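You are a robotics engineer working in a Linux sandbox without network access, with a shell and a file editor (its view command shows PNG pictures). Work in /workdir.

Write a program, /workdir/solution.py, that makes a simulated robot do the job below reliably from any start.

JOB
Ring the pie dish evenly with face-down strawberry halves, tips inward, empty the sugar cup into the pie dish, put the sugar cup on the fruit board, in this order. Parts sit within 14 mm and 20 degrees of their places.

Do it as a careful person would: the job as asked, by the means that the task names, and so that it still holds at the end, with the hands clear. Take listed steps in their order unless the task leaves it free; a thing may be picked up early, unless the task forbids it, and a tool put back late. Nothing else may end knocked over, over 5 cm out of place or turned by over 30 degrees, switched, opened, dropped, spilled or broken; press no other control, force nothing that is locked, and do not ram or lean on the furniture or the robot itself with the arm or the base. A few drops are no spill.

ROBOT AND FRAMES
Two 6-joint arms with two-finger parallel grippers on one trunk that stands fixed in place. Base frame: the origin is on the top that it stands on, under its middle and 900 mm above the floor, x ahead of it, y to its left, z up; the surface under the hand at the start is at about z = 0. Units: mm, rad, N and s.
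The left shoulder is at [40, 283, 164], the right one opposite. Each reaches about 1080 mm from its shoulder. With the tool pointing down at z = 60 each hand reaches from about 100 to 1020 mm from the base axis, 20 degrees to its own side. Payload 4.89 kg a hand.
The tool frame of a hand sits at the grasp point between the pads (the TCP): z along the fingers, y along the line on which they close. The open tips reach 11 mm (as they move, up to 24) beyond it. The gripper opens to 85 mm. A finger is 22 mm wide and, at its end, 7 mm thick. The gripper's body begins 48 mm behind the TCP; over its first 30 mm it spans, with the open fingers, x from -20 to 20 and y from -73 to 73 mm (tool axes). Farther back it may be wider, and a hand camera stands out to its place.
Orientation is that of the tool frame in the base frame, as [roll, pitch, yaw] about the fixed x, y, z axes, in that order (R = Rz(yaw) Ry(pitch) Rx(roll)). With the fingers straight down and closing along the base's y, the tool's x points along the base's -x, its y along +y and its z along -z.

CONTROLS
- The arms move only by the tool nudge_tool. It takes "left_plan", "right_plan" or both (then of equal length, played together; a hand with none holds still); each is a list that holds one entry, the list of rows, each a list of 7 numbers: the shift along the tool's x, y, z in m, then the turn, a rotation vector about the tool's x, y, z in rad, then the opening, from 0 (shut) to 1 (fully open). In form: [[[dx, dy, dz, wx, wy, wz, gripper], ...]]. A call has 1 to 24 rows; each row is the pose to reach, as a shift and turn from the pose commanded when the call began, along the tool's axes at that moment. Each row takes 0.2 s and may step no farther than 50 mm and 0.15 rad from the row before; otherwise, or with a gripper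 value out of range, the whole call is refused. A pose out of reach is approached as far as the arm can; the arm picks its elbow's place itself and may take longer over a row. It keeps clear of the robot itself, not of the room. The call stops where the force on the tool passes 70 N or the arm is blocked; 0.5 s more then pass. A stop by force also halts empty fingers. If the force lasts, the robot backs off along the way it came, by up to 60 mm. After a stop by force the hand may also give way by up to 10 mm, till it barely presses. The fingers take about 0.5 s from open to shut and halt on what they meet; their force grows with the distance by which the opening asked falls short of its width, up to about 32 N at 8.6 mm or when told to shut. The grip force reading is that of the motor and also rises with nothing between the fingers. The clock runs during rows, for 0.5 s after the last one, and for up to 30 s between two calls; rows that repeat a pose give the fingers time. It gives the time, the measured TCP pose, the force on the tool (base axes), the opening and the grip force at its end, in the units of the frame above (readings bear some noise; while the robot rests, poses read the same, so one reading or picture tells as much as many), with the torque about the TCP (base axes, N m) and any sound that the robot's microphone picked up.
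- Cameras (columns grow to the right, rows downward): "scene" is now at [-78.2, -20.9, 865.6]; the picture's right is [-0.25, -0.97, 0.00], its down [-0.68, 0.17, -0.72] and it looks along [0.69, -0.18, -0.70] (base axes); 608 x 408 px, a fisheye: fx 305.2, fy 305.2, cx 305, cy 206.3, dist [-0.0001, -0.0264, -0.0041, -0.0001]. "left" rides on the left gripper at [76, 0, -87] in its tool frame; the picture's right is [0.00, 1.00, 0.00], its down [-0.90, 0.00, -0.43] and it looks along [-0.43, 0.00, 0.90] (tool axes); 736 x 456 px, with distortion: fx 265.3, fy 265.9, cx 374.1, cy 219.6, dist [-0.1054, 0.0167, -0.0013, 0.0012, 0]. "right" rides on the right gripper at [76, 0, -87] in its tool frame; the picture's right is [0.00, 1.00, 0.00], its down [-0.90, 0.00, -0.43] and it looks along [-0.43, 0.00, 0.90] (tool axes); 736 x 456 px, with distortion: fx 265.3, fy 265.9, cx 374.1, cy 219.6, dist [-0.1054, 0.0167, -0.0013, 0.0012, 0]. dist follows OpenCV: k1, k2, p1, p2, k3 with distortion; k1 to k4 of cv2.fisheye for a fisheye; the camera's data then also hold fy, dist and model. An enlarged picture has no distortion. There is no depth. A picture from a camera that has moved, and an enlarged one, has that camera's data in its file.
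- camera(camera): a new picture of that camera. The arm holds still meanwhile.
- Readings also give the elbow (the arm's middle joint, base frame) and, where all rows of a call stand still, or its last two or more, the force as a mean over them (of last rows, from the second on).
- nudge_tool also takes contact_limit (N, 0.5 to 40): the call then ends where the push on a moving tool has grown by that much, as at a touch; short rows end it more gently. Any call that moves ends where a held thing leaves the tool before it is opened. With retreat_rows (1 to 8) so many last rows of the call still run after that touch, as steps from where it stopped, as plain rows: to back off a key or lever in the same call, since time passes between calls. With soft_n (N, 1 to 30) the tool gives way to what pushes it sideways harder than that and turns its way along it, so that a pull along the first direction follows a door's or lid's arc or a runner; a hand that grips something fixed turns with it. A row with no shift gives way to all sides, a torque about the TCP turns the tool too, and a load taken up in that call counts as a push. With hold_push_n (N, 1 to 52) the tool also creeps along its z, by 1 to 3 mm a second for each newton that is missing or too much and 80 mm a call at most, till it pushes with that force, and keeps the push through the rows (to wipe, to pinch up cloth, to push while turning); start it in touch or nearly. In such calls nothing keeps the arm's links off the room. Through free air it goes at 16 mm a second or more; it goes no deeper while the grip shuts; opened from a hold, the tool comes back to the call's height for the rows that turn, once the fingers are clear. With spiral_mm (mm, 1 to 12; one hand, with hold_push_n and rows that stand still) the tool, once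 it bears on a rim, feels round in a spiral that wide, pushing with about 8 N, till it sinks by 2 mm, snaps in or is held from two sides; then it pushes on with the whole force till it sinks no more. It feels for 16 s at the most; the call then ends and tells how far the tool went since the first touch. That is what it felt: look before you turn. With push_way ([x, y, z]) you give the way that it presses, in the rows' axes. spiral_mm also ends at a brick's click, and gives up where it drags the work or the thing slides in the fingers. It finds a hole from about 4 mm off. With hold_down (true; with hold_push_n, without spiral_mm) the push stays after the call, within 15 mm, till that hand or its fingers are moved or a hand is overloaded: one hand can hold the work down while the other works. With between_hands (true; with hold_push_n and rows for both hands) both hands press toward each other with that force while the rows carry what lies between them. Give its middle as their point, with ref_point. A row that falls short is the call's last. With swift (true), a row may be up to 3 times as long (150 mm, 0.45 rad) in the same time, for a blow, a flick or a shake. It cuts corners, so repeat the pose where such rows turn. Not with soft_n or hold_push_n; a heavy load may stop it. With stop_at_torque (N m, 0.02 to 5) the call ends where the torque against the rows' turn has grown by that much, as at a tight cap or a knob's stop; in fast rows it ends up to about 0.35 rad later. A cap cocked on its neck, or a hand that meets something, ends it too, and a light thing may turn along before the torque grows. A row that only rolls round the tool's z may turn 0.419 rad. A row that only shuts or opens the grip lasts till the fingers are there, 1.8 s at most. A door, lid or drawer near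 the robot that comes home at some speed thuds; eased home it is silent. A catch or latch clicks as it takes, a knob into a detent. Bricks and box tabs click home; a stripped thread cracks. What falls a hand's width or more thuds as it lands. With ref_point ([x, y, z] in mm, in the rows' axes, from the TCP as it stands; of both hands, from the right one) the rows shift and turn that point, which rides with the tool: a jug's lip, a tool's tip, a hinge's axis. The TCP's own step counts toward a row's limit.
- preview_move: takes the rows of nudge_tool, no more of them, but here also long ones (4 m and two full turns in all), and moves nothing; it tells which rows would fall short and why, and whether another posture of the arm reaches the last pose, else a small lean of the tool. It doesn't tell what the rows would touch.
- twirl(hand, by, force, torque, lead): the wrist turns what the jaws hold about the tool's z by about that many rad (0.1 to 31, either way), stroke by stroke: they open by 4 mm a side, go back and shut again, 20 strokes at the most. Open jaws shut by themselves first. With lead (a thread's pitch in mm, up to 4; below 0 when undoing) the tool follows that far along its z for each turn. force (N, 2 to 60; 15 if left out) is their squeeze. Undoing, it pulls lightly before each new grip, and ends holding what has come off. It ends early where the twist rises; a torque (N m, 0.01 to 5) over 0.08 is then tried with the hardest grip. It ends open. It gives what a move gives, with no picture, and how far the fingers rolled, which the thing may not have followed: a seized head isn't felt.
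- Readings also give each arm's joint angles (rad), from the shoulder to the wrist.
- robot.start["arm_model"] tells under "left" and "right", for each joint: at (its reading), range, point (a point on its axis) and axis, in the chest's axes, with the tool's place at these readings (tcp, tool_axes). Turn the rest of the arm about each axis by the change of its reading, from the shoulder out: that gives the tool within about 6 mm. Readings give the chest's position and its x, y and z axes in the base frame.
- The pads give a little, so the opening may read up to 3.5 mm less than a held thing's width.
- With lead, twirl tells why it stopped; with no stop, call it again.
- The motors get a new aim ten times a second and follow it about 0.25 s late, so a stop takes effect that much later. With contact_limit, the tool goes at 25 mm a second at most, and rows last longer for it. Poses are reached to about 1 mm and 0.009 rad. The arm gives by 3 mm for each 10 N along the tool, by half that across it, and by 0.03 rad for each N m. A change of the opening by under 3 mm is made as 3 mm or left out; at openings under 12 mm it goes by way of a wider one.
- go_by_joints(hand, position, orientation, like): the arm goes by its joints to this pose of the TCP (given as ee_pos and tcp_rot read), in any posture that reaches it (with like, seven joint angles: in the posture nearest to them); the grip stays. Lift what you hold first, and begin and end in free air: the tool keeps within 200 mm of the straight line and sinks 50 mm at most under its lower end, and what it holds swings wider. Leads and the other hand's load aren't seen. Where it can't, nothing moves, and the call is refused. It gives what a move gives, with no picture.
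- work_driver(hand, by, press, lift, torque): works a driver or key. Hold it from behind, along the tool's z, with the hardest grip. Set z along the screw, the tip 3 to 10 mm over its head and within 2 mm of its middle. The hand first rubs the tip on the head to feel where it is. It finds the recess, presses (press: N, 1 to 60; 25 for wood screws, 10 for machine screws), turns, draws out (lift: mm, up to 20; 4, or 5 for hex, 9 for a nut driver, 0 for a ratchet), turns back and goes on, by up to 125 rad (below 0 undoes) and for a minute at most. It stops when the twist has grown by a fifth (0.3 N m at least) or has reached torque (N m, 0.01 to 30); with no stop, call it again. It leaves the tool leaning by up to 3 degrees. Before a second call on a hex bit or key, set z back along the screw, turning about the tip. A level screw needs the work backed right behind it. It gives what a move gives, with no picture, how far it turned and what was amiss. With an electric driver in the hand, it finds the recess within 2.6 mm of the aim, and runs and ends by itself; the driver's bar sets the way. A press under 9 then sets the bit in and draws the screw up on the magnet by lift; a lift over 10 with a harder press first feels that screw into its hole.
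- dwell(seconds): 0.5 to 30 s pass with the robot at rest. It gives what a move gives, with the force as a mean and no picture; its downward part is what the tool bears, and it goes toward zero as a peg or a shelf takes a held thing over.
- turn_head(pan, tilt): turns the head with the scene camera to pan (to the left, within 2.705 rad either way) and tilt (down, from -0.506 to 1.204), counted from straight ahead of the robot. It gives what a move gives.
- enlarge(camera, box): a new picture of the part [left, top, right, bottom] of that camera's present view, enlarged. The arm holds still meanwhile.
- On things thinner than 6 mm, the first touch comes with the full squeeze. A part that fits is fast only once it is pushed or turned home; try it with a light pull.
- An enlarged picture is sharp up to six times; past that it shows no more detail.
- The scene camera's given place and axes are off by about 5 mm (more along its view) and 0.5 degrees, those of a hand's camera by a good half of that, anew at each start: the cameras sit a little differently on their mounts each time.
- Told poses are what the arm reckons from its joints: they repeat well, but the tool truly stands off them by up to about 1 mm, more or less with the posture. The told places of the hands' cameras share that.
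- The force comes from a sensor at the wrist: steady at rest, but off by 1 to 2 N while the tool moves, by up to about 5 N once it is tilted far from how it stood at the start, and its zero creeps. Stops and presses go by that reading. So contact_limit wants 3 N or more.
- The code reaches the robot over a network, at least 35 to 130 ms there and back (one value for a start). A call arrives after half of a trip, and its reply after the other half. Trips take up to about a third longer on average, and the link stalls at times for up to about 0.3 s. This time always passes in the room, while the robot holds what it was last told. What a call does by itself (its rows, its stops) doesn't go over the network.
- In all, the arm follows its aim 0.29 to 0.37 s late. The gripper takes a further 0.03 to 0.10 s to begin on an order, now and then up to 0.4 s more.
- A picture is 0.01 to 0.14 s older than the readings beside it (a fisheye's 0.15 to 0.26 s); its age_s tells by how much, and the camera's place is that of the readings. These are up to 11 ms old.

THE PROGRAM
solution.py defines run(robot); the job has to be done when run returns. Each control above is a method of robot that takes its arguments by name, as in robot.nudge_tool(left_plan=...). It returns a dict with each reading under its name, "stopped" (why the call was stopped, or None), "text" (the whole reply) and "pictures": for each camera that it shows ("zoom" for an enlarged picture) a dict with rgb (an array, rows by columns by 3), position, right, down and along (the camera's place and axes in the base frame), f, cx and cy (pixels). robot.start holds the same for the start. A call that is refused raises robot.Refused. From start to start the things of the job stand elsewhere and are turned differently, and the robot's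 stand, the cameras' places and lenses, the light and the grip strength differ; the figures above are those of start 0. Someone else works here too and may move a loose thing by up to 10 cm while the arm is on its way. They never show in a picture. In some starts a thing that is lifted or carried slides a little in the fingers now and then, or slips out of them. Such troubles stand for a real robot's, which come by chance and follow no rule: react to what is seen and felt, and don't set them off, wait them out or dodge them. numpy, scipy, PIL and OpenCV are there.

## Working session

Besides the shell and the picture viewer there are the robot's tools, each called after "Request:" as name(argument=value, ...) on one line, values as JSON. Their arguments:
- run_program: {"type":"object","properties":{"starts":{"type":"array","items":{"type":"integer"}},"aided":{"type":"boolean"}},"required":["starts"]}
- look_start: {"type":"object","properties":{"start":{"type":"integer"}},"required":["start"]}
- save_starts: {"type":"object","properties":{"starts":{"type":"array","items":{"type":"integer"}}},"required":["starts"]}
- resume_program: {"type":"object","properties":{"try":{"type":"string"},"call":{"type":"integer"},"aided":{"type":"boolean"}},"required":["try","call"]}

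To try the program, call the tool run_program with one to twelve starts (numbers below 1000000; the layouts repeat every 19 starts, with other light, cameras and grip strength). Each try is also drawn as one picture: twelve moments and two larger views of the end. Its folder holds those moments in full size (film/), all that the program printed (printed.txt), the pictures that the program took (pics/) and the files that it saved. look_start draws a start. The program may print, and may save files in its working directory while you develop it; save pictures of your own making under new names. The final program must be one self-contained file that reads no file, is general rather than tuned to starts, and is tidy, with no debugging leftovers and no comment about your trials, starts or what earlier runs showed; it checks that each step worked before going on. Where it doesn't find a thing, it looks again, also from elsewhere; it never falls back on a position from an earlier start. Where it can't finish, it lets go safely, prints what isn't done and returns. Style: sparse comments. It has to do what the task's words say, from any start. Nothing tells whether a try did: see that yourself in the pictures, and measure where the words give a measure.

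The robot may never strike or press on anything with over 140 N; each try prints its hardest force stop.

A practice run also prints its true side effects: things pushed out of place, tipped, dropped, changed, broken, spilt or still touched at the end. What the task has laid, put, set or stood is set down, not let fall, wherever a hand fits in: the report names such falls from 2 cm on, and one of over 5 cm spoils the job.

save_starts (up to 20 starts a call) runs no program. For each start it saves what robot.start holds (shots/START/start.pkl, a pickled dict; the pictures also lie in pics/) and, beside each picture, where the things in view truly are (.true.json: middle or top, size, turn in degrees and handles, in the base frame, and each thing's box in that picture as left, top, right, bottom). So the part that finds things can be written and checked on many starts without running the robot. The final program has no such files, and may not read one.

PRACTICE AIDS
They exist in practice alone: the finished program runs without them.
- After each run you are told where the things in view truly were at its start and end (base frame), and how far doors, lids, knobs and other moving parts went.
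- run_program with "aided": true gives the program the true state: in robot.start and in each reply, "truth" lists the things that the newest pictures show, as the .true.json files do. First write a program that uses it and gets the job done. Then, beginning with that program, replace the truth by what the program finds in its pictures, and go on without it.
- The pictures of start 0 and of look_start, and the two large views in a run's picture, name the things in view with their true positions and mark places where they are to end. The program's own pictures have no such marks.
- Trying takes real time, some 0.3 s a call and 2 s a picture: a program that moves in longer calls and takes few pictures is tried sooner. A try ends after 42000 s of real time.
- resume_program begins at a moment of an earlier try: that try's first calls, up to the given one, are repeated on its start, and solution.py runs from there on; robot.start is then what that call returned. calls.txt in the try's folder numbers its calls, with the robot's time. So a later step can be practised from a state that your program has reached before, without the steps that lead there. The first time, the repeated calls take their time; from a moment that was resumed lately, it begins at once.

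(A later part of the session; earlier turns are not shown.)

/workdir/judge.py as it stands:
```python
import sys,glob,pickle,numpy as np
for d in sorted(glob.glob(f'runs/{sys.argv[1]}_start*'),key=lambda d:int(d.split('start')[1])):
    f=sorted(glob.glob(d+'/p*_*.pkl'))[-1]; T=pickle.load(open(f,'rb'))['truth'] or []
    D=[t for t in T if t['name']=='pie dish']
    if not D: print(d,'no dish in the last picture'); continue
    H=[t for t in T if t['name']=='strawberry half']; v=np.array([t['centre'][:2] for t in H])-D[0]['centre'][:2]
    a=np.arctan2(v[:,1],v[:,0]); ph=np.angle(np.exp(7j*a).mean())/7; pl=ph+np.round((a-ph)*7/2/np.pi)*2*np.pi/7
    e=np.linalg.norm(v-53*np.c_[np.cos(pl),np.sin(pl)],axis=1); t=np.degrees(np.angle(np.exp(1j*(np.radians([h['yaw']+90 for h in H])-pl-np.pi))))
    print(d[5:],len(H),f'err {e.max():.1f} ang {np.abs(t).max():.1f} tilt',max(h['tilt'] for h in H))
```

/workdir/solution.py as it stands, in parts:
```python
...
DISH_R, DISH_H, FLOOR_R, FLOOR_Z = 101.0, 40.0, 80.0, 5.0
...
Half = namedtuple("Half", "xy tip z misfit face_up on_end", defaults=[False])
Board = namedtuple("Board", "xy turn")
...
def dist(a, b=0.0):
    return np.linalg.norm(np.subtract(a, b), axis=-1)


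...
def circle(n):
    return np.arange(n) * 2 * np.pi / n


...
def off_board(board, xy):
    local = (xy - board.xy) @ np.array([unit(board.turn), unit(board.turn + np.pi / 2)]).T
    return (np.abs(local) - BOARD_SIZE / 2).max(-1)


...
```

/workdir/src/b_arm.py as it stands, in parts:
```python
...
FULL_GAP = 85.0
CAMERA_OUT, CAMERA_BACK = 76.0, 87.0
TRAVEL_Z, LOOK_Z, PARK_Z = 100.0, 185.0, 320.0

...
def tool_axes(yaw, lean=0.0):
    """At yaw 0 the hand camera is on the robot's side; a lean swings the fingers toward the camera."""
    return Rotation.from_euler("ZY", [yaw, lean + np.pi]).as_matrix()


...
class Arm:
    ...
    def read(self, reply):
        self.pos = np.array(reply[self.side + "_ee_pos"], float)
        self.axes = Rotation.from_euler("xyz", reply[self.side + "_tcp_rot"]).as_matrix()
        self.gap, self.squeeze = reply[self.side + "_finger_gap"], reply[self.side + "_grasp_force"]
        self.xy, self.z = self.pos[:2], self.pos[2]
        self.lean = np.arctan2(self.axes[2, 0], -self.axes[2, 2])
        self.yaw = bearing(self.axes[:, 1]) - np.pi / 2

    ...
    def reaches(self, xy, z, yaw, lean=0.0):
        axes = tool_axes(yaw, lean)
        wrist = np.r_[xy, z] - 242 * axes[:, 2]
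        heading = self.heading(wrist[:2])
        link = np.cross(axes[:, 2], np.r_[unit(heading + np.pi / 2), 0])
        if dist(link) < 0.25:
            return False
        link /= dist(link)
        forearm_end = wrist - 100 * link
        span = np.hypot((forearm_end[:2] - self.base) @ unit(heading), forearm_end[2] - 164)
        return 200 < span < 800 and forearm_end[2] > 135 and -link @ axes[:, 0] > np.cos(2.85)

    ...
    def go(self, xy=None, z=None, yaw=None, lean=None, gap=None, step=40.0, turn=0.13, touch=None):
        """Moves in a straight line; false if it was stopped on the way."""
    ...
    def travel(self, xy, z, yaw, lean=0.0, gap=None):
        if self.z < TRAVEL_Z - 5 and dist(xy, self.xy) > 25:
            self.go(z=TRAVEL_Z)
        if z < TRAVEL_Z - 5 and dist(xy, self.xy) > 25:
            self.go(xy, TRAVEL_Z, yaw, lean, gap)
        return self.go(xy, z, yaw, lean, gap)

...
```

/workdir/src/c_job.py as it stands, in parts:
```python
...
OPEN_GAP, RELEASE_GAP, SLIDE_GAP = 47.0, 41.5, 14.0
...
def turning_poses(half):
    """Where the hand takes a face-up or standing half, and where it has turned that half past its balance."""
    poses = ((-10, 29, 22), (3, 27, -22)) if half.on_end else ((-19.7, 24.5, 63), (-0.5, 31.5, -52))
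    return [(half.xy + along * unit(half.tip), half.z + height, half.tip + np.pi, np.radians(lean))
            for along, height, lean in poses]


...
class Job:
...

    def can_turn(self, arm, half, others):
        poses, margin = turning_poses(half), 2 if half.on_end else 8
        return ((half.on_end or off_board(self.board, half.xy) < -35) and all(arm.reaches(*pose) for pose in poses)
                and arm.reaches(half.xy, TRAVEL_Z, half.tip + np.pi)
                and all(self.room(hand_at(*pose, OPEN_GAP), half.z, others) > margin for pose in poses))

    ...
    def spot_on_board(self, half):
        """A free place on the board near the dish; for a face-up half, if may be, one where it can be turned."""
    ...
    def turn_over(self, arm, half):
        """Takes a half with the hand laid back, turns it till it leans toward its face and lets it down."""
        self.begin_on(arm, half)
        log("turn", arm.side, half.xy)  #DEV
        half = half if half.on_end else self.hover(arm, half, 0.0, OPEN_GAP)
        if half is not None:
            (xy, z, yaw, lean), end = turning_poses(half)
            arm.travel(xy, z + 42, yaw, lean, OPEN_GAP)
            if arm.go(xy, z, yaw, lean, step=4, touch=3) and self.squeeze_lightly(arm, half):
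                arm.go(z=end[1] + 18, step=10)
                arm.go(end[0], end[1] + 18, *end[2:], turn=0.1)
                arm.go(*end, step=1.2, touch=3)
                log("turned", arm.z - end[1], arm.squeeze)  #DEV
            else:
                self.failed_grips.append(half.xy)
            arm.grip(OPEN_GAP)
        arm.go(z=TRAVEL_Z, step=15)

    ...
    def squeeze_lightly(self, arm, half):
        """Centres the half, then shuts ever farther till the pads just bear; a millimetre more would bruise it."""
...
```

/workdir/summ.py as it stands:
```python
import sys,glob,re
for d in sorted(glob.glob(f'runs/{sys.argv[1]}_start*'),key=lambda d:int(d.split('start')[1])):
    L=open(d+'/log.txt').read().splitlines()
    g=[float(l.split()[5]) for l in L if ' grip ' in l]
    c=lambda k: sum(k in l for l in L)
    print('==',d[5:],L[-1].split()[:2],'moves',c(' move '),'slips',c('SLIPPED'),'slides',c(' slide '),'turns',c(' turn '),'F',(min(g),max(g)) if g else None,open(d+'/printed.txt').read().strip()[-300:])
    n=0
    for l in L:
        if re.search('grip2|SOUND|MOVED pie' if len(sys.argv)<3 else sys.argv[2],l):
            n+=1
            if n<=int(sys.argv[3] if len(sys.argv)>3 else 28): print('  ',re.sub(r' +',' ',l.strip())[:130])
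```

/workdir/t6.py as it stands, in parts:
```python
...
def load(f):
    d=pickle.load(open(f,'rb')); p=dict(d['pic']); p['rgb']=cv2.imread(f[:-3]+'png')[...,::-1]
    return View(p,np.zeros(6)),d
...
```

Request:
run_program(starts=[2,6,8,110,112], aided=true)

```text
start 2: the program ran to its end; ended at 894 s after 531 calls; force stops 0; side effects: none; picture: runs/047_start2/film.png
truly, at the start (base frame, mm): pie dish middle [670.0, -65.0, 20.0], turned 147.0 degrees; strawberry half middle [624.0, 346.0, 21.0], turned -70.0 degrees; strawberry half middle [613.0, 285.0, 21.0], turned 81.0 degrees; strawberry half middle [630.0, 224.0, 21.0], turned -94.0 degrees; strawberry half middle [632.0, 157.0, 21.0], turned -113.0 degrees; strawberry half middle [692.0, 319.0, 21.0], turned 121.0 degrees; strawberry half middle [708.0, 255.0, 21.0], turned -102.0 degrees; strawberry half middle [698.0, 193.0, 21.0], turned 119.0 degrees; sugar cup middle [629.0, -306.0, 17.0], turned 166.0 degrees; fruit board middle [661.0, 255.0, 6.0], turned -87.0 degrees; strawberry slice middle [385.0, -48.0, 70.0], turned -155.0 degrees; strawberry slice middle [383.0, -73.0, 54.0], turned -47.0 degrees; strawberry slice middle [394.0, -34.0, 60.0], turned 86.0 degrees; strawberry slice middle [372.0, -55.0, 60.0], turned 126.0 degrees; strawberry slice middle [366.0, -78.0, 55.0], turned -32.0 degrees; strawberry slice middle [393.0, -56.0, 48.0], turned -38.0 degrees
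truly, at the end (base frame, mm): pie dish middle [670.0, -65.0, 20.0], turned 147.0 degrees; strawberry half middle [671.0, -119.0, 14.0], turned -1.0 degrees; strawberry half middle [711.0, -96.0, 14.0], turned 52.0 degrees; strawberry half middle [691.0, -17.0, 14.0], turned 154.0 degrees; strawberry half middle [618.0, -56.0, 14.0], turned -102.0 degrees; strawberry half middle [721.0, -54.0, 14.0], turned 103.0 degrees; strawberry half middle [646.0, -18.0, 14.0], turned -154.0 degrees; strawberry half middle [630.0, -98.0, 14.0], turned -50.0 degrees; sugar cup middle [629.0, -306.0, 17.0], turned 166.0 degrees; fruit board middle [661.0, 255.0, 6.0], turned -87.0 degrees; sugar dish middle [435.0, -435.0, 23.0], turned -90.0 degrees; scraps tub lid middle [654.0, 651.0, 136.0], turned to -0.0 degrees (shut 0.0, open 108.0); strawberry middle [442.0, 403.0, 14.0], turned -71.0 degrees; kitchen scale tare button middle [564.0, -565.0, 19.0], slid to -0.0 (shut 0.0, open 2.0); strawberry middle [390.0, 395.0, 14.0], turned -74.0 degrees; strawberry clamshell middle [395.0, 371.0, 19.0], turned -81.0 degrees
truly, parts that move: scraps tub lid turns from 0 (shut) to 108 (open) degrees: -0 at the start, -0 to -0 on the way, -0 at the end; kitchen scale tare button slides from 0 (shut) to 2 (open) mm: -0 at the start, -0 to -0 on the way, -0 at the end; clamshell lid turns from 0 (shut) to 180 (open) degrees: 180 at the start, 180 to 180 on the way, 180 at the end

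start 6: the program ran to its end; ended at 635 s after 387 calls; force stops 0; side effects: none; picture: runs/047_start6/film.png
truly, at the start (base frame, mm): pie dish middle [658.0, -254.0, 20.0], turned -74.0 degrees; strawberry half middle [687.0, -55.0, 21.0], turned 108.0 degrees; strawberry half middle [700.0, 5.0, 21.0], turned -102.0 degrees; strawberry half middle [686.0, 67.0, 21.0], turned 84.0 degrees; strawberry half middle [686.0, 134.0, 21.0], turned 65.0 degrees; strawberry half middle [620.0, -26.0, 21.0], turned -62.0 degrees; strawberry half middle [606.0, 39.0, 21.0], turned 76.0 degrees; strawberry half middle [619.0, 101.0, 21.0], turned -63.0 degrees; sugar cup middle [634.0, -477.0, 17.0], turned -141.0 degrees; fruit board middle [653.0, 38.0, 6.0], turned 90.0 degrees; strawberry slice middle [385.0, -148.0, 70.0], turned -155.0 degrees; strawberry slice middle [383.0, -173.0, 54.0], turned -47.0 degrees; strawberry slice middle [366.0, -178.0, 55.0], turned -32.0 degrees; strawberry slice middle [372.0, -155.0, 60.0], turned 126.0 degrees; strawberry slice middle [394.0, -134.0, 60.0], turned 86.0 degrees; strawberry slice middle [393.0, -156.0, 48.0], turned -38.0 degrees
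truly, at the end (base frame, mm): pie dish middle [658.0, -254.0, 20.0], turned -74.0 degrees; strawberry half middle [708.0, -266.0, 14.0], turned 76.0 degrees; strawberry half middle [634.0, -301.0, 14.0], turned -23.0 degrees; strawberry half middle [699.0, -222.0, 14.0], turned 131.0 degrees; strawberry half middle [681.0, -301.0, 14.0], turned 26.0 degrees; strawberry half middle [616.0, -221.0, 14.0], turned -130.0 degrees; strawberry half middle [658.0, -202.0, 14.0], turned -177.0 degrees; strawberry half middle [607.0, -266.0, 14.0], turned -77.0 degrees; sugar cup middle [634.0, -477.0, 17.0], turned -141.0 degrees; fruit board middle [653.0, 38.0, 6.0], turned 90.0 degrees; scraps tub lid middle [649.0, 550.0, 135.0], turned to -0.0 degrees (shut 0.0, open 108.0); sugar dish middle [435.0, -535.0, 23.0], turned -90.0 degrees; scraps tub middle [650.0, 550.0, 64.0], turned -90.0 degrees; tea towel middle [345.0, 552.0, 3.0], its own corners [[178.0, 666.0, 1.0], [180.0, 661.0, 3.0], [187.0, 662.0, 4.0], [192.0, 662.0, 6.0]], 27% lying open; teaspoon middle [265.0, -550.0, 7.0], turned -15.0 degrees; kitchen scale tare button middle [564.0, -665.0, 19.0], slid to -0.0 (shut 0.0, open 2.0)
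truly, parts that move: scraps tub lid turns from 0 (shut) to 108 (open) degrees: -0 at the start, -0 to -0 on the way, -0 at the end; kitchen scale tare button slides from 0 (shut) to 2 (open) mm: -0 at the start, -0 to -0 on the way, -0 at the end; clamshell lid turns from 0 (shut) to 180 (open) degrees: 180 at the start, 180 to 180 on the way, 180 at the end; scraps tub handle turns from -138 (shut) to 138 (open) degrees: -138 at the start, -138 to -138 on the way, -138 at the end

start 8: the program ran to its end; ended at 460 s after 312 calls; force stops 0; side effects: none; picture: runs/047_start8/film.png
truly, at the start (base frame, mm): pie dish middle [663.0, -99.0, 20.0], turned 84.0 degrees; strawberry half middle [670.0, 89.0, 21.0], turned 84.0 degrees; strawberry half middle [706.0, 139.0, 21.0], turned -125.0 degrees; strawberry half middle [718.0, 202.0, 21.0], turned 60.0 degrees; strawberry half middle [745.0, 262.0, 21.0], turned 41.0 degrees; strawberry half middle [621.0, 143.0, 21.0], turned -85.0 degrees; strawberry half middle [634.0, 208.0, 21.0], turned 52.0 degrees; strawberry half middle [670.0, 259.0, 21.0], turned -87.0 degrees; sugar cup middle [623.0, -281.0, 17.0], turned -47.0 degrees; fruit board middle [676.0, 187.0, 6.0], turned 67.0 degrees; strawberry slice middle [385.0, -48.0, 70.0], turned -155.0 degrees; strawberry slice middle [383.0, -73.0, 54.0], turned -47.0 degrees; strawberry slice middle [366.0, -78.0, 55.0], turned -32.0 degrees; strawberry slice middle [372.0, -55.0, 60.0], turned 126.0 degrees; strawberry middle [448.0, 356.0, 15.0], turned 76.0 degrees; strawberry top middle [459.0, 231.0, 21.0], turned -116.0 degrees
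truly, at the end (base frame, mm): pie dish middle [663.0, -99.0, 20.0], turned 84.0 degrees; strawberry half middle [631.0, -141.0, 14.0], turned -37.0 degrees; strawberry half middle [711.0, -74.0, 14.0], turned 117.0 degrees; strawberry half middle [676.0, -151.0, 14.0], turned 15.0 degrees; strawberry half middle [711.0, -120.0, 14.0], turned 66.0 degrees; strawberry half middle [610.0, -100.0, 14.0], turned -87.0 degrees; strawberry half middle [673.0, -47.0, 14.0], turned 170.0 degrees; strawberry half middle [629.0, -59.0, 14.0], turned -141.0 degrees; sugar cup middle [623.0, -281.0, 17.0], turned -47.0 degrees; fruit board middle [676.0, 187.0, 6.0], turned 67.0 degrees; scraps tub lid middle [649.0, 650.0, 135.0], turned to -0.0 degrees (shut 0.0, open 108.0); sugar dish middle [435.0, -435.0, 23.0], turned -90.0 degrees; strawberry middle [442.0, 403.0, 14.0], turned -71.0 degrees; kitchen scale tare button middle [564.0, -565.0, 19.0], slid to -0.0 (shut 0.0, open 2.0); strawberry middle [390.0, 395.0, 14.0], turned -74.0 degrees; strawberry clamshell middle [395.0, 371.0, 19.0], turned -81.0 degrees
truly, parts that move: clamshell lid turns from 0 (shut) to 180 (open) degrees: 180 at the start, 180 to 180 on the way, 180 at the end; scraps tub lid turns from 0 (shut) to 108 (open) degrees: -0 at the start, -0 to -0 on the way, -0 at the end; kitchen scale tare button slides from 0 (shut) to 2 (open) mm: -0 at the start, -0 to -0 on the way, -0 at the end

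start 110: the program ran to its end; ended at 658 s after 404 calls; force stops 0; side effects: none; picture: runs/047_start110/film.png
truly, at the start (base frame, mm): pie dish middle [643.0, -218.0, 20.0], turned -95.0 degrees; strawberry half middle [733.0, -26.0, 21.0], turned 117.0 degrees; strawberry half middle [735.0, 36.0, 21.0], turned -92.0 degrees; strawberry half middle [711.0, 94.0, 21.0], turned 94.0 degrees; strawberry half middle [700.0, 160.0, 21.0], turned 75.0 degrees; strawberry half middle [662.0, -8.0, 21.0], turned -52.0 degrees; strawberry half middle [637.0, 53.0, 21.0], turned 85.0 degrees; strawberry half middle [639.0, 116.0, 21.0], turned -53.0 degrees; sugar cup middle [684.0, -388.0, 17.0], turned -163.0 degrees; fruit board middle [684.0, 60.0, 6.0], turned 100.0 degrees; strawberry top middle [459.0, 181.0, 21.0], turned -116.0 degrees; strawberry top middle [484.0, 181.0, 13.0], turned -98.0 degrees; strawberry top middle [446.0, 209.0, 10.0], turned -96.0 degrees; strawberry top middle [473.0, 237.0, 10.0], turned -101.0 degrees; strawberry top middle [421.0, 179.0, 11.0], turned -111.0 degrees; clamshell lid middle [415.0, 196.0, 13.0], turned to 180.0 degrees (shut 0.0, open 180.0)
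truly, at the end (base frame, mm): pie dish middle [642.0, -221.0, 20.0], turned -94.0 degrees; strawberry half middle [670.0, -175.0, 14.0], turned 149.0 degrees; strawberry half middle [693.0, -216.0, 14.0], turned 94.0 degrees; strawberry half middle [635.0, -274.0, 14.0], turned -5.0 degrees; strawberry half middle [680.0, -259.0, 14.0], turned 44.0 degrees; strawberry half middle [598.0, -249.0, 14.0], turned -56.0 degrees; strawberry half middle [624.0, -170.0, 14.0], turned -161.0 degrees; strawberry half middle [593.0, -204.0, 14.0], turned -109.0 degrees; sugar cup middle [684.0, -388.0, 17.0], turned -163.0 degrees; fruit board middle [684.0, 60.0, 6.0], turned 100.0 degrees; scraps tub lid middle [649.0, 600.0, 135.0], turned to -0.0 degrees (shut 0.0, open 108.0); sugar dish middle [435.0, -485.0, 23.0], turned -90.0 degrees; kitchen scale tare button middle [564.0, -615.0, 19.0], slid to -0.0 (shut 0.0, open 2.0); scraps tub middle [650.0, 600.0, 64.0], turned -90.0 degrees; strawberry middle [442.0, 353.0, 14.0], turned -71.0 degrees; tea towel middle [345.0, 602.0, 3.0], its own corners [[178.0, 716.0, 1.0], [180.0, 711.0, 3.0], [187.0, 712.0, 4.0], [192.0, 712.0, 6.0]], 27% lying open
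truly, parts that move: clamshell lid turns from 0 (shut) to 180 (open) degrees: 180 at the start, 180 to 180 on the way, 180 at the end; scraps tub lid turns from 0 (shut) to 108 (open) degrees: -0 at the start, -0 to -0 on the way, -0 at the end; kitchen scale tare button slides from 0 (shut) to 2 (open) mm: -0 at the start, -0 to -0 on the way, -0 at the end

start 112: the program ran to its end; ended at 637 s after 407 calls; force stops 0; side effects: none; picture: runs/047_start112/film.png
truly, at the start (base frame, mm): pie dish middle [633.0, -82.0, 20.0], turned -90.0 degrees; strawberry half middle [725.0, 102.0, 21.0], turned 116.0 degrees; strawberry half middle [729.0, 163.0, 21.0], turned -93.0 degrees; strawberry half middle [706.0, 222.0, 21.0], turned 93.0 degrees; strawberry half middle [696.0, 288.0, 21.0], turned 74.0 degrees; strawberry half middle [654.0, 121.0, 21.0], turned -53.0 degrees; strawberry half middle [631.0, 183.0, 21.0], turned 84.0 degrees; strawberry half middle [634.0, 245.0, 21.0], turned -54.0 degrees; sugar cup middle [673.0, -238.0, 17.0], turned -77.0 degrees; fruit board middle [678.0, 188.0, 6.0], turned 99.0 degrees; strawberry top middle [484.0, 331.0, 13.0], turned -98.0 degrees; strawberry top middle [459.0, 331.0, 21.0], turned -116.0 degrees; strawberry top middle [473.0, 387.0, 10.0], turned -101.0 degrees; strawberry top middle [446.0, 359.0, 10.0], turned -96.0 degrees; strawberry top middle [421.0, 329.0, 11.0], turned -111.0 degrees; clamshell lid middle [415.0, 346.0, 13.0], turned to 180.0 degrees (shut 0.0, open 180.0)
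truly, at the end (base frame, mm): pie dish middle [633.0, -82.0, 20.0], turned -90.0 degrees; strawberry half middle [633.0, -135.0, 14.0], turned -1.0 degrees; strawberry half middle [609.0, -34.0, 14.0], turned -155.0 degrees; strawberry half middle [656.0, -36.0, 14.0], turned 154.0 degrees; strawberry half middle [674.0, -116.0, 14.0], turned 52.0 degrees; strawberry half middle [592.0, -114.0, 14.0], turned -51.0 degrees; strawberry half middle [683.0, -71.0, 14.0], turned 104.0 degrees; strawberry half middle [582.0, -71.0, 14.0], turned -100.0 degrees; sugar cup middle [673.0, -238.0, 17.0], turned -77.0 degrees; fruit board middle [677.0, 188.0, 6.0], turned 99.0 degrees; strawberry middle [442.0, 503.0, 14.0], turned -71.0 degrees; strawberry middle [390.0, 495.0, 14.0], turned -74.0 degrees; strawberry middle [448.0, 456.0, 15.0], turned 76.0 degrees; strawberry clamshell middle [395.0, 471.0, 19.0], turned -81.0 degrees; strawberry middle [404.0, 450.0, 15.0], turned -106.0 degrees; strawberry middle [339.0, 483.0, 15.0], turned 131.0 degrees
truly, parts that move: clamshell lid turns from 0 (shut) to 180 (open) degrees: 180 at the start, 180 to 180 on the way, 180 at the end; kitchen scale tare button slides from 0 (shut) to 2 (open) mm: -0 at the start, -0 to -0 on the way, -0 at the end
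```

```bash
cd /workdir && python3 judge.py 047 && python3 summ.py 047 "DROP|SLIPPED|NOGRIP|slide|turn|replan|not seen|SOUND|MOVED| up$|left the tool" 40
```

```text
047_start2 7 err 2.0 ang 2.3 tilt 0
047_start6 7 err 1.6 ang 3.2 tilt 0
047_start8 7 err 1.1 ang 1.4 tilt 0
047_start110 7 err 1.9 ang 2.4 tilt 0
047_start112 7 err 1.8 ang 3.1 tilt 0
== 047_start2 ['889.6', 'c530'] moves 13 slips 3 slides 10 turns 7 F (0.8, 2.0) 
   60.8 c34 p10 DROP dish [725.8 -23.1] d 70.2
   60.8 c35 p11 SLIPPED [728. -50.9 72.7]
   64.6 c39 p12 move left [729.2 -75.9] -> [681.5 181.6] flip 3.1 up
   135.0 c87 p20 DROP any [625.9 155.6] d 225.8
   135.0 c88 p21 SLIPPED [631.8 98.4 71.3]
   205.0 c138 p31 move left [680.4 182. ] -> [673. 314.1] flip 0 up
   274.7 c184 p37 DROP rim [630.2 14.8] d 89.9
   274.7 c185 p38 SLIPPED [614.1 -41.1 72.2]
   333.1 c226 p47 turn left [672.7 314.2]
   351.2 c237 p50 slide [673.4 314.1] -> [682.4 314.1] cost -4.8 gap 43 h 3.5 up
   370.9 c247 p52 turn left [679.9 314.4]
   388.5 c258 p55 slide [679.7 314.2] -> [687.5 318.7] cost -4.8 gap 46 h 3.5 up
   412.1 c268 p57 turn left [684.2 318.4]
   433.1 c279 p60 slide [685.1 318.4] -> [689.6 326.2] cost -4.8 gap 52 h 3.5 up
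   456.0 c289 p62 turn left [685.8 325.9]
   478.0 c300 p65 slide [686.2 326.6] -> [695.2 326.6] cost -4.8 gap 44 h 3.5 up
   498.6 c310 p67 slide [690.1 326.2] -> [697.9 330.7] cost -4.8 gap 45 h 3.5 up
   522.0 c320 p69 turn left [696.4 331.4]
   543.0 c331 p72 slide [697.1 331.4] -> [701.6 339.2] cost -4.8 gap 50 h 3.5 up
   566.2 c341 p74 turn left [698.2 338.6]
   587.3 c352 p77 slide [699. 339.3] -> [708. 339.3] cost -4.8 gap 46 h 3.5 up
   607.1 c362 p79 slide [704. 338.4] -> [711.8 342.9] cost -4.8 gap 43 h 3.5 up
   631.0 c372 p81 move left [709.1 341.4] -> [684.5 181.6] flip 0 up
   677.8 c401 p85 turn left [684.5 183.5]
   707.8 c415 p86 turned 0.1 1.0
   748.3 c442 p91 slide [613. 284.4] -> [623.7 293.4] cost -4.7 gap 14.0 h 15.0
   809.7 c478 p97 slide [619.9 182.6] -> [617.5 168.8] cost -4.7 gap 14.0 h 15.0
== 047_start6 ['631.8', 'c386'] moves 12 slips 3 slides 1 turns 2 F (1.2, 1.9) 
   78.3 c42 p13 DROP dish [ 699.7 -195.2] d 72.3
   78.3 c43 p14 SLIPPED [ 701.5 -221.9 72. ]
   122.1 c71 p19 DROP rim [ 636.7 -141.1] d 115.4
   122.1 c72 p20 SLIPPED [ 616.5 -192. 71.6]
   159.7 c97 p25 DROP edge [660.4 -97.4] d 157.0
   159.7 c98 p26 SLIPPED [ 678.8 -153.1 72.7]
   336.9 c221 p45 slide [ 672.8 -120.3] -> [ 548.7 -142.1] cost 4.2 gap 14.0 h 15.0 up
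   371.8 c237 p50 move right [ 545.6 -139.8] -> [629.6 -47.3] flip 0 up
   426.5 c270 p56 turn left [629.3 -47.8]
   452.6 c281 p57 turned 0.7 0.8
   500.0 c312 p64 move right [ 718.4 -115.2] -> [628.6 -46.3] flip 0 up
   549.7 c342 p69 turn left [627.7 -46.8]
   589.0 c359 p70 turned 0 1.3
== 047_start8 ['455.1', 'c311'] moves 12 slips 3 slides 0 turns 1 F (0.8, 2.1) 
   58.0 c34 p10 DROP dish [641.3 -30.5] d 71.9
   58.0 c35 p11 SLIPPED [631.8 -57. 72. ]
   61.5 c39 p12 move left [669.7 -78.9] -> [688.7 136.2] flip 0 up
   132.6 c87 p20 DROP any [612.7 135.1] d 239.9
   132.6 c88 p21 SLIPPED [609.9 81.4 71. ]
   225.4 c152 p30 DROP edge [722.9 107.2] d 215.2
   225.4 c153 p31 SLIPPED [721.1 48.6 72.1]
   314.3 c221 p42 move left [664. 138.3] -> [627.7 126.7] flip 0 up
   383.5 c270 p51 turn left [628.8 127.3]
   415.1 c284 p52 turned 0.2 1.1
== 047_start110 ['654.7', 'c403'] moves 13 slips 3 slides 1 turns 2 F (0.9, 2.4) 
   71.7 c39 p10 DROP dish [ 606.8 -161.1] d 66.4
   71.7 c40 p10 MOVED pie dish (643.0 -218.0 20.0) (642.0 -221.0 20.0) 0
   71.7 c40 p11 SLIPPED [ 577.5 -207.9 72.5]
   75.3 c44 p12 move left [ 633.2 -213.3] -> [700.7 26. ] flip 0 up
   158.9 c92 p20 DROP any [646.8 44.5] d 265.5
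   158.9 c93 p21 SLIPPED [655. -10.9 72.3]
   258.2 c165 p35 DROP edge [684.1 -62.5] d 162.9
   258.2 c166 p36 SLIPPED [ 671.1 -116.2 71.9]
   344.0 c226 p50 move right [645.1 -60.5] -> [648.2 60.5] flip 0 up
   395.7 c255 p54 turn left [649. 61.9]
   424.4 c268 p55 turned 0.6 1.0
   468.4 c296 p60 slide [701. -2.4] -> [697.6 -22. ] cost -4.5 gap 14.0 h 15.0
   526.1 c330 p65 move right [698.9 23.1] -> [659.2 24. ] flip 0 up
   581.7 c363 p70 turn left [659.2 24.4]
   611.7 c376 p71 turned 0.4 1.2
== 047_start112 ['632.7', 'c406'] moves 12 slips 3 slides 7 turns 1 F (1.0, 2.7) 
   58.6 c34 p10 DROP dish [670.4 -20.1] d 72.7
   58.6 c35 p11 SLIPPED [670.1 -20.2 72.6]
   88.0 c58 p16 DROP rim [698.5 13. ] d 116.0
   88.0 c59 p17 SLIPPED [693.7 -46.7 72.1]
   120.6 c82 p22 DROP edge [638. 44.1] d 126.3
   120.6 c83 p23 SLIPPED [629.5 -12.5 71.4]
   227.3 c156 p36 move left [728.4 166.5] -> [642.3 163.3] flip 3.1 up
   231.1 c159 p37 replan [729.8 163.8]
   261.2 c182 p41 slide [654.6 80.6] -> [642.5 87.6] cost -4.7 gap 14.0 h 15.0
   317.7 c217 p48 slide [714.5 25.2] -> [749.9 19. ] cost 5.5 gap 48 h 3.5 up
   343.3 c233 p53 slide [745.5 23.2] -> [752.5 11.1] cost 5.0 gap 51 h 3.5 up
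   369.8 c249 p58 move left [751. 11.6] -> [724.8 140.3] flip 0 up
   424.1 c286 p64 turn left [725.3 139.4]
   449.3 c298 p65 turned 0.5 1.2
   492.0 c329 p72 slide [689.4 49.9] -> [571. 93.] cost -1.9 gap 14.0 h 15.0
   521.8 c342 p76 slide [687.8 48.7] -> [727.6 25.7] cost 2.3 gap 14.0 h 15.0
   544.1 c355 p80 slide [694.7 39.4] -> [737.9 23.7] cost 6.3 gap 14.0 h 15.0
   574.4 c369 p84 slide [714.5 33.2] -> [729.8 20.3] cost 2.8 gap 14.0 h 15.0
```

```bash
cd /workdir && awk '$1>325 && $1<480' runs/047_start2/log.txt | grep -vE "z 5.0|dish |board " | cut -c1-190 | head -50
```

```text
 327.9 c221 p46 laid 0.883 1.0
 333.1 c226 p47 turn left [672.7 314.2]
 337.3 c229 p48    ? strawberry half [673.2 314.2] err [-0.8 -0.8] -0.171 UP tilt 169 z 12.0 fit 0.475
 343.1 c231 p48 stopped [678.7 329.4  70. ] stopped in row 10 (left hand): the arm was blocked (hand on something outside); the commanded pose is now the 
 351.2 c237 p50    ? strawberry half [673.4 314.1] err [-0.6 -0.9] -0.643 UP tilt 169 z 12.0 fit 0.604
 351.2 c237 p50    ? strawberry half [613.1 284.5] err [ 0.1 -0.5] -0.427  tilt 0 z 12.0 fit 0.314
 351.2 c237 p50    ? strawberry half [631.  228.2] err [1.  0.2] 0.49  tilt 0 z 12.0 fit 0.256
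 351.2 c237 p50    ? strawberry half [620.3 183.2] err [1.3 0.2] -0.297  tilt 0 z 12.0 fit 0.244
 351.2 c237 p50 slide [673.4 314.1] -> [682.4 314.1] cost -4.8 gap 43 h 3.5 up
 368.1 c245 p50 TILTED (680.0 315.0 19.0) 169 4.0
 370.9 c247 p52    ? strawberry half [679.9 314.4] err [-0.1 -0.6] -0.487 UP tilt 169 z 12.0 fit 0.622
 370.9 c247 p52    ? strawberry half [613.3 284.8] err [ 0.3 -0.2] -0.592  tilt 0 z 12.0 fit 0.372
 370.9 c247 p52    ? strawberry half [631.2 228.4] err [1.2 0.4] -0.192  tilt 0 z 12.0 fit 0.326
 370.9 c247 p52    ? strawberry half [620.3 183.4] err [1.3 0.4] 0.103  tilt 0 z 12.0 fit 0.255
 370.9 c247 p52 turn left [679.9 314.4]
 374.5 c250 p53    ? strawberry half [679.3 314.1] err [-0.7 -0.9] -0.485 UP tilt 169 z 12.0 fit 0.488
 380.4 c252 p53 stopped [683.3 329.5  69.4] stopped in row 10 (left hand): the arm was blocked (hand on something outside); the commanded pose is now the 
 388.5 c258 p55    ? strawberry half [679.7 314.2] err [-0.3 -0.8] -0.646 UP tilt 169 z 12.0 fit 0.606
 388.5 c258 p55    ? strawberry half [613.  284.6] err [-0.  -0.4] -0.646  tilt 0 z 12.0 fit 0.261
 388.5 c258 p55    ? strawberry half [630.9 228.4] err [0.9 0.4] 0.582  tilt 0 z 12.0 fit 0.237
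 388.5 c258 p55    ? strawberry half [620.1 183.3] err [1.1 0.3] 0.0481  tilt 0 z 12.0 fit 0.237
 388.5 c258 p55 slide [679.7 314.2] -> [687.5 318.7] cost -4.8 gap 46 h 3.5 up
 409.1 c266 p55 TILTED (685.0 320.0 19.0) 169 7.0
 412.1 c268 p57    ? strawberry half [619.6 182.7] err [ 0.6 -0.3] -1.7  tilt 0 z 12.0 fit 0.204
 412.1 c268 p57    ? strawberry half [630.7 227.8] err [ 0.7 -0.2] -0.507  tilt 0 z 12.0 fit 0.196
 412.1 c268 p57    ? strawberry half [612.6 284.1] err [-0.4 -0.9] 0.314  tilt 0 z 12.0 fit 0.292
 412.1 c268 p57    ? strawberry half [684.2 318.4] err [-0.8 -1.6] 0.145 UP tilt 169 z 12.0 fit 0.688
 412.1 c268 p57 turn left [684.2 318.4]
 419.4 c271 p58    ? strawberry half [684.7 318.2] err [-0.3 -1.8] 0.245 UP tilt 169 z 12.0 fit 0.503
 425.1 c273 p58 stopped [686.4 332.7  72.3] stopped in row 9 (left hand): the arm was blocked (hand on something outside); the commanded pose is now the m
 433.1 c279 p60    ? strawberry half [685.1 318.4] err [ 0.1 -1.6] -0.589 UP tilt 169 z 12.0 fit 0.624
 433.1 c279 p60    ? strawberry half [613.4 284.8] err [ 0.4 -0.2] -0.794  tilt 0 z 12.0 fit 0.357
 433.1 c279 p60    ? strawberry half [631.2 228.5] err [1.2 0.5] 0.362  tilt 0 z 12.0 fit 0.315
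 433.1 c279 p60    ? strawberry half [620.3 183.6] err [1.3 0.6] -0.0771  tilt 0 z 12.0 fit 0.237
 433.1 c279 p60 slide [685.1 318.4] -> [689.6 326.2] cost -4.8 gap 52 h 3.5 up
 452.9 c287 p60 TILTED (687.0 328.0 19.0) 169 19.0
 456.0 c289 p62    ? strawberry half [685.8 325.9] err [-1.2 -2.1] -1.0 UP tilt 169 z 12.0 fit 0.658
 456.0 c289 p62    ? strawberry half [620.1 182.3] err [ 1.1 -0.7] -0.869  tilt 0 z 12.0 fit 0.205
 456.0 c289 p62    ? strawberry half [631.1 227. ] err [ 1.1 -2. ] 0.0234  tilt 0 z 12.0 fit 0.315
 456.0 c289 p62    ? strawberry half [613.1 283.7] err [ 0.1 -1.3] 0.22  tilt 0 z 12.0 fit 0.319
 456.0 c289 p62 turn left [685.8 325.9]
 462.2 c292 p63    ? strawberry half [686.4 326.4] err [-0.6 -1.6] -0.361 UP tilt 169 z 12.0 fit 0.493
 468.2 c294 p63 stopped [683.1 341.6  68.2] stopped in row 10 (left hand): the arm was blocked (hand on something outside); the commanded pose is now the 
 478.0 c300 p65    ? strawberry half [686.2 326.6] err [-0.8 -1.4] 0.066 UP tilt 169 z 12.0 fit 0.585
 478.0 c300 p65    ? strawberry half [612.9 284.7] err [-0.1 -0.3] -0.316  tilt 0 z 12.0 fit 0.397
 478.0 c300 p65    ? strawberry half [630.7 228.4] err [ 0.7 -0.6] 0.337  tilt 0 z 12.0 fit 0.179
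 478.0 c300 p65    ? strawberry half [619.9 183.3] err [0.9 0.3] -0.27  tilt 0 z 12.0 fit 0.222
 478.0 c300 p65 slide [686.2 326.6] -> [695.2 326.6] cost -4.8 gap 44 h 3.5 up
```

```bash
cd /workdir && grep -vE "\?|dish |board |changed by" runs/047_start2/log.txt | awk '$1<335' | cut -c1-150; ls runs/047_start2/film; python3 - <<'E'
import json,glob
import numpy as np
for s in range(19):
    T={}
    for f in glob.glob(f'shots/{s}/pics/*.true.json'):
        d=json.load(open(f)); d=d if isinstance(d,list) else d.get('things',d)
        for t in d: T[t['name']]=t
    b=T['fruit board']; 
    print(s,b['centre'],b['yaw'],[(n,T[n]['centre'],T[n]['size']) for n in T if T[n]['centre'][2]>45 and 'slice' not in n and 'lid' not in n and 'handle' not in n])
E
```

```text
   3.5 c6 p3 cups ([ 630.5 -308.5] [686.  315.5] [609.5 335. ])
   3.5 c6 p3 dishes (([669.5 -65.5] 1.2) ([ 441.5 -490. ] 0.723) ([471.5 306.5] 0.715))
  36.8 c18 p8 calib left 21 0.383 [0.8 1.2 5.8] [-0.2 -0.1 -0.1]
  39.6 c20 p9 move left [695.4 191.1] -> [721.4 -53.5] flip 0 
  48.7 c26 p10 touch -1.2 47.0
  54.9 c30 p10 grip 35.7 2.0 n 3 35.35/0.9 35.23/0.7 35.21/2.0
  60.8 c35 p10 TILTED (729.0 -76.0 12.0) 169 97.0
  60.8 c35 p11 SLIPPED [728.  -50.9  72.7]
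  64.6 c39 p12 move left [729.2 -75.9] -> [681.5 181.6] flip 3.1 up
  72.7 c45 p13 touch -1.1 47.0
  85.8 c53 p13 grip 37.1 1.1 n 7 37.00/0.1 36.88/0.1 36.76/1.0 36.74/0.5 36.72/0.4 36.70/0.8 36.68/1.1
  87.2 c55 p13 TILTED (730.0 -76.0 54.0) 169 97.0
  91.6 c57 p14 TILTED (682.0 182.0 57.0) 169 -31.0
  91.6 c58 p16 held 37.1 0.1 (([-4.2  1.4] -32.3 1.4))
  96.6 c61 p16 laid 0.8 0.3
  96.6 c62 p16 TILTED (681.0 182.0 20.0) 169 -30.0
 102.8 c67 p17 TILTED (681.0 182.0 19.0) 169 -30.0
 105.9 c69 p19 move left [632.7 156.9] -> [646.9 -18. ] flip 3.1 
 116.0 c75 p20 touch -0.8 47.0
 130.2 c83 p20 grip 35.3 1.4 n 7 35.35/0.5 35.23/0.7 35.21/0.4 35.19/0.4 35.17/0.1 35.15/0.0 35.13/1.4
 135.0 c87 p20 DROP any [625.9 155.6] d 225.8
 135.0 c88 p21 SLIPPED [631.8  98.4  71.3]
 142.3 c94 p23 move left [691.6 318.6] -> [721.7 -53.9] flip 0 
 152.2 c100 p24 touch -0.9 47.0
 160.3 c105 p24 grip 35.7 1.6 n 4 35.35/1.1 35.23/1.0 35.21/0.9 35.19/1.6
 165.0 c108 p25 held 35.7 1.6 (([0.7 0.2] 0.421 0.401))
 170.0 c111 p25 laid -0.2 1.1
 175.4 c116 p26 move left [623.5 345.1] -> [ 669.8 -118.6] flip 3.1 
 184.6 c122 p27 touch -1.2 47.0
 188.8 c125 p27 grip 36.0 1.3 n 2 35.35/1.2 35.23/1.3
 194.4 c130 p30 held 36.0 0.1 (([-0.2  0.3] 0.273 0.651))
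 199.4 c133 p30 laid 0.1 0.6
 205.0 c138 p31 move left [680.4 182. ] -> [673.  314.1] flip 0 up
 213.7 c144 p32 touch -1.0 47.0
 230.5 c154 p32 grip 37.1 1.0 n 9 37.00/0.7 36.88/0.7 36.86/0.1 36.84/0.4 36.82/0.1 36.80/0.0 36.78/0.0 36.76/0.9 36.74/1.0
 231.9 c156 p32 TILTED (680.0 182.0 55.0) 169 -29.0
 233.7 c158 p33 TILTED (673.0 315.0 56.0) 169 2.0
 233.7 c158 p34 held 37.1 0.8 (([-0.4 -0.7] 2.4 0.924))
 238.3 c161 p34 laid 0.4 0.7
 244.7 c166 p34 TILTED (674.0 315.0 19.0) 169 0
 247.5 c168 p36 move left [708.7 255. ] -> [617.7 -55.3] flip 3.1 
 258.1 c174 p37 touch -1.0 47.0
 268.4 c180 p37 grip 35.3 1.7 n 5 35.35/0.4 35.23/0.9 35.21/0.3 35.19/0.6 35.17/1.7
 274.7 c184 p37 DROP rim [630.2  14.8] d 89.9
 274.7 c185 p38 SLIPPED [614.1 -41.1  72.2]
 287.2 c195 p42 move left [667.6  88. ] -> [646.3 -17.8] flip 0 
 298.2 c201 p43 touch -1.0 41.5
 319.5 c213 p43 grip 35.7 0.8 n 11 35.23/0.5 35.21/0.2 35.19/0.0 35.17/1.0 35.15/0.7 35.13/0.5 35.11/0.5 35.09/0.1 35.07/0.8 35.05/0.8
 322.8 c218 p46 held 35.7 0.4 (([0.1 0.1] 0.893 0.675))
 327.9 c221 p46 laid 0.883 1.0
 333.1 c226 p47 turn left [672.7 314.2]
00_0s.png
01_49s.png
02_73s.png
03_112s.png
04_158s.png
05_223s.png
06_282s.png
07_395s.png
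08_549s.png
09_722s.png
10_803s.png
11_894s.png
0 [620.0, 193.0, 6.0] 77.0 []
1 [663.0, 211.0, 6.0] 103.0 []
2 [661.0, 255.0, 6.0] -87.0 []
3 [642.0, 181.0, 6.0] -81.0 []
4 [655.0, -43.0, 6.0] 102.0 []
5 [635.0, 183.0, 6.0] 96.0 []
6 [653.0, 38.0, 6.0] 90.0 []
7 [612.0, 265.0, 6.0] 81.0 []
8 [676.0, 187.0, 6.0] 67.0 []
9 [662.0, 206.0, 6.0] 69.0 []
10 [654.0, 72.0, 6.0] 87.0 []
11 [660.0, 189.0, 6.0] 74.0 []
12 [655.0, 181.0, 6.0] 88.0 []
13 [674.0, 235.0, 6.0] 89.0 []
14 [664.0, 117.0, 6.0] 71.0 []
15 [684.0, 60.0, 6.0] 100.0 []
16 [640.0, 100.0, 6.0] -89.0 []
17 [678.0, 188.0, 6.0] 99.0 []
18 [659.0, 216.0, 6.0] 83.0 []
```

View /workdir/runs/047_start2/film.png

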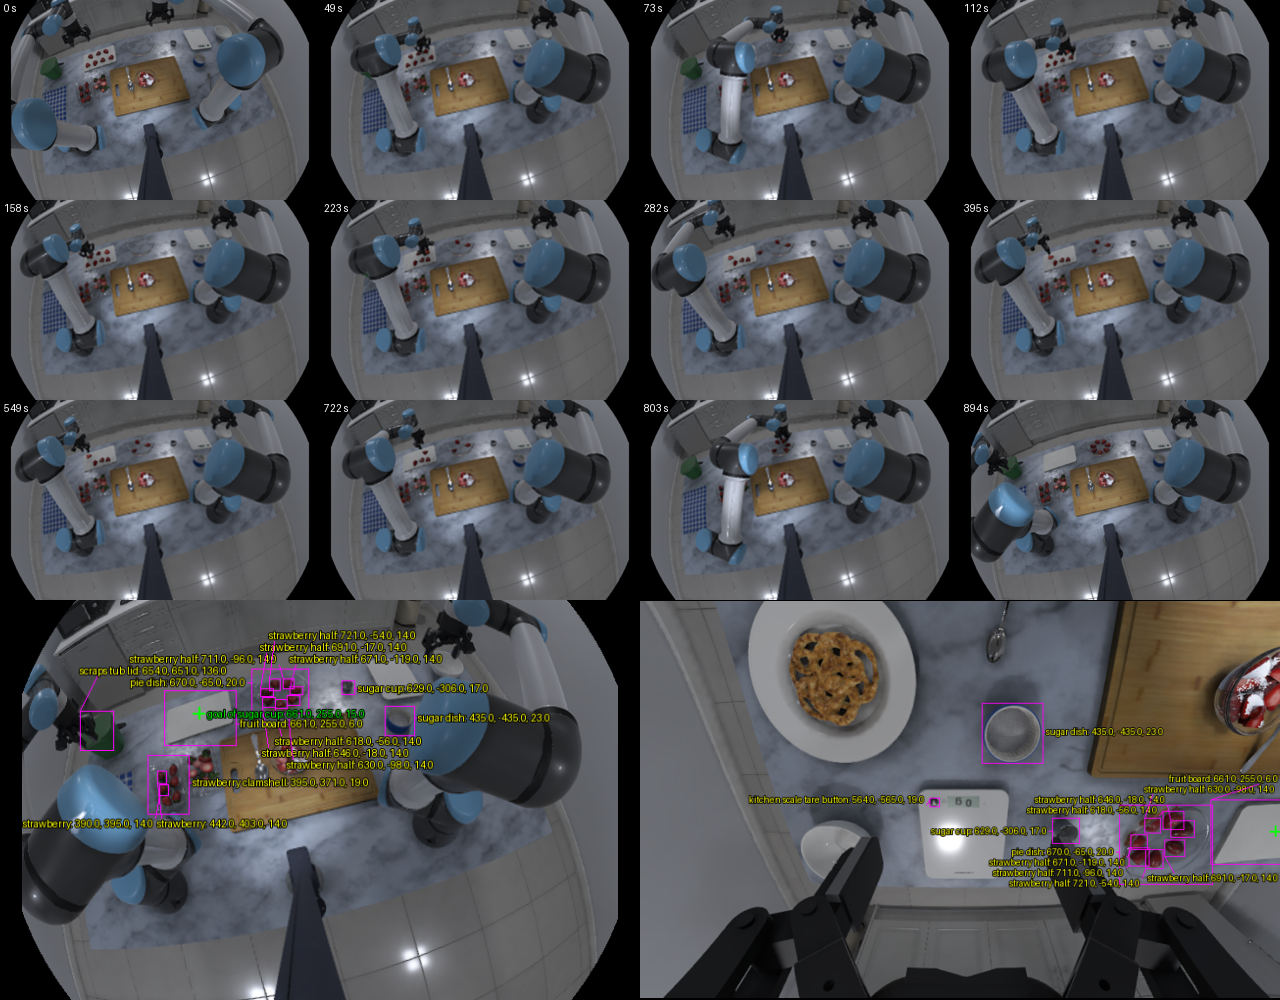

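```bash
cd /workdir && python3 - <<'E'
def edit(path, pairs):
    s=open(path).read()
    for a,b in pairs:
        assert s.count(a)==1,(path,a,s.count(a))
        s=s.replace(a,b)
    open(path,'w').write(s)
edit('src/b_arm.py',[
('CAMERA_OUT, CAMERA_BACK = 76.0, 87.0\n','CAMERA_OUT, CAMERA_BACK, WRIST_BACK = 76.0, 87.0, 242.0\n'),
('np.r_[xy, z] - 242 * axes[:, 2]','np.r_[xy, z] - WRIST_BACK * axes[:, 2]'),
])
edit('src/c_job.py',[
('''    def can_turn(self, arm, half, others):
        poses, margin = turning_poses(half), 2 if half.on_end else 8
        return ((half.on_end or off_board(self.board, half.xy) < -35) and all(arm.reaches(*pose) for pose in poses)
                and arm.reaches(half.xy, TRAVEL_Z, half.tip + np.pi)
''','''    def wrist_clear(self, xy, z, yaw, lean):
        """A low wrist has to stay near the board or the dish; tall things may stand farther off."""
        wrist = np.r_[xy, z] - WRIST_BACK * tool_axes(yaw, lean)[:, 2]
        return wrist[2] > 230 or min(off_board(self.board, wrist[:2]), dist(wrist[:2], self.dish) - DISH_R) < 115

    def can_turn(self, arm, half, others):
        poses, margin = turning_poses(half), 2 if half.on_end else 8
        return ((half.on_end or off_board(self.board, half.xy) < -35)
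                and all(arm.reaches(*pose) and self.wrist_clear(*pose) for pose in poses)
                and arm.reaches(half.xy, TRAVEL_Z, half.tip + np.pi)
'''),
('''            arm.travel(xy, z + 42, yaw, lean, OPEN_GAP)
            if arm.go(xy, z, yaw, lean, step=4, touch=3) and self.squeeze_lightly(arm, half):
''','''            if (arm.travel(xy, z + 42, yaw, lean, OPEN_GAP) and arm.go(xy, z, yaw, lean, step=4, touch=3)
                    and self.squeeze_lightly(arm, half)):
'''),
])
E
python3 build.py final && cat > /tmp/tspot.py <<'E'
import sys,pickle,json,glob,numpy as np
sys.path.insert(0,'/workdir')
import solution as S
class R: pass
for s in range(19):
    r=R(); r.start=pickle.load(open(f'/workdir/shots/{s}/start.pkl','rb'))
    T={}
    for f in glob.glob(f'/workdir/shots/{s}/pics/*.true.json'):
        d=json.load(open(f)); d=d if isinstance(d,list) else d.get('things',d)
        for t in d: T[t['name']]=t
    j=S.Job(r); j.board=S.Board(np.array(T['fruit board']['centre'][:2]),np.radians(T['fruit board']['yaw'])); j.dish=np.array(T['pie dish']['centre'][:2]); j.count=7
    out=[]
    for tip in S.circle(4):
        h=S.Half(j.dish+[20,10],tip,5.0,0.3,True)
        xy,t=j.spot_on_board(h); h2=S.Half(xy,t,12.0,0.3,True)
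        out.append((np.round(xy-j.board.xy).tolist(),round(np.degrees(t)),any(j.can_turn(a,h2,[]) for a in j.arms)))
    print(s,out[0],[o[2] for o in out])
E
python3 /tmp/tspot.py
```

```text
1240 lines
0 ([-12.0, -72.0], -120, True) [True, True, True, True]
1 ([12.0, -84.0], -120, True) [True, True, True, True]
2 ([12.0, -84.0], -120, True) [True, True, True, True]
3 ([12.0, -84.0], -120, True) [True, True, True, True]
4 ([24.0, -72.0], 120, True) [True, True, True, True]
5 ([0.0, -84.0], -120, True) [True, True, True, True]
6 ([-24.0, -84.0], -120, True) [True, True, True, True]
7 ([24.0, -84.0], -90, True) [True, True, True, True]
8 ([-36.0, -72.0], -120, True) [True, True, True, True]
9 ([-24.0, -72.0], -120, True) [True, True, True, True]
10 ([-12.0, -84.0], -120, True) [True, True, True, True]
11 ([-24.0, -72.0], -120, True) [True, True, True, True]
12 ([0.0, -84.0], -90, True) [True, True, True, True]
13 ([-12.0, -84.0], -90, True) [True, True, True, True]
14 ([-12.0, -84.0], -90, True) [True, True, True, True]
15 ([-24.0, -36.0], -120, True) [True, True, True, True]
16 ([24.0, -84.0], -120, True) [True, True, True, True]
17 ([48.0, -48.0], -90, True) [True, True, True, True]
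18 ([-12.0, -84.0], -120, True) [True, True, True, True]
```

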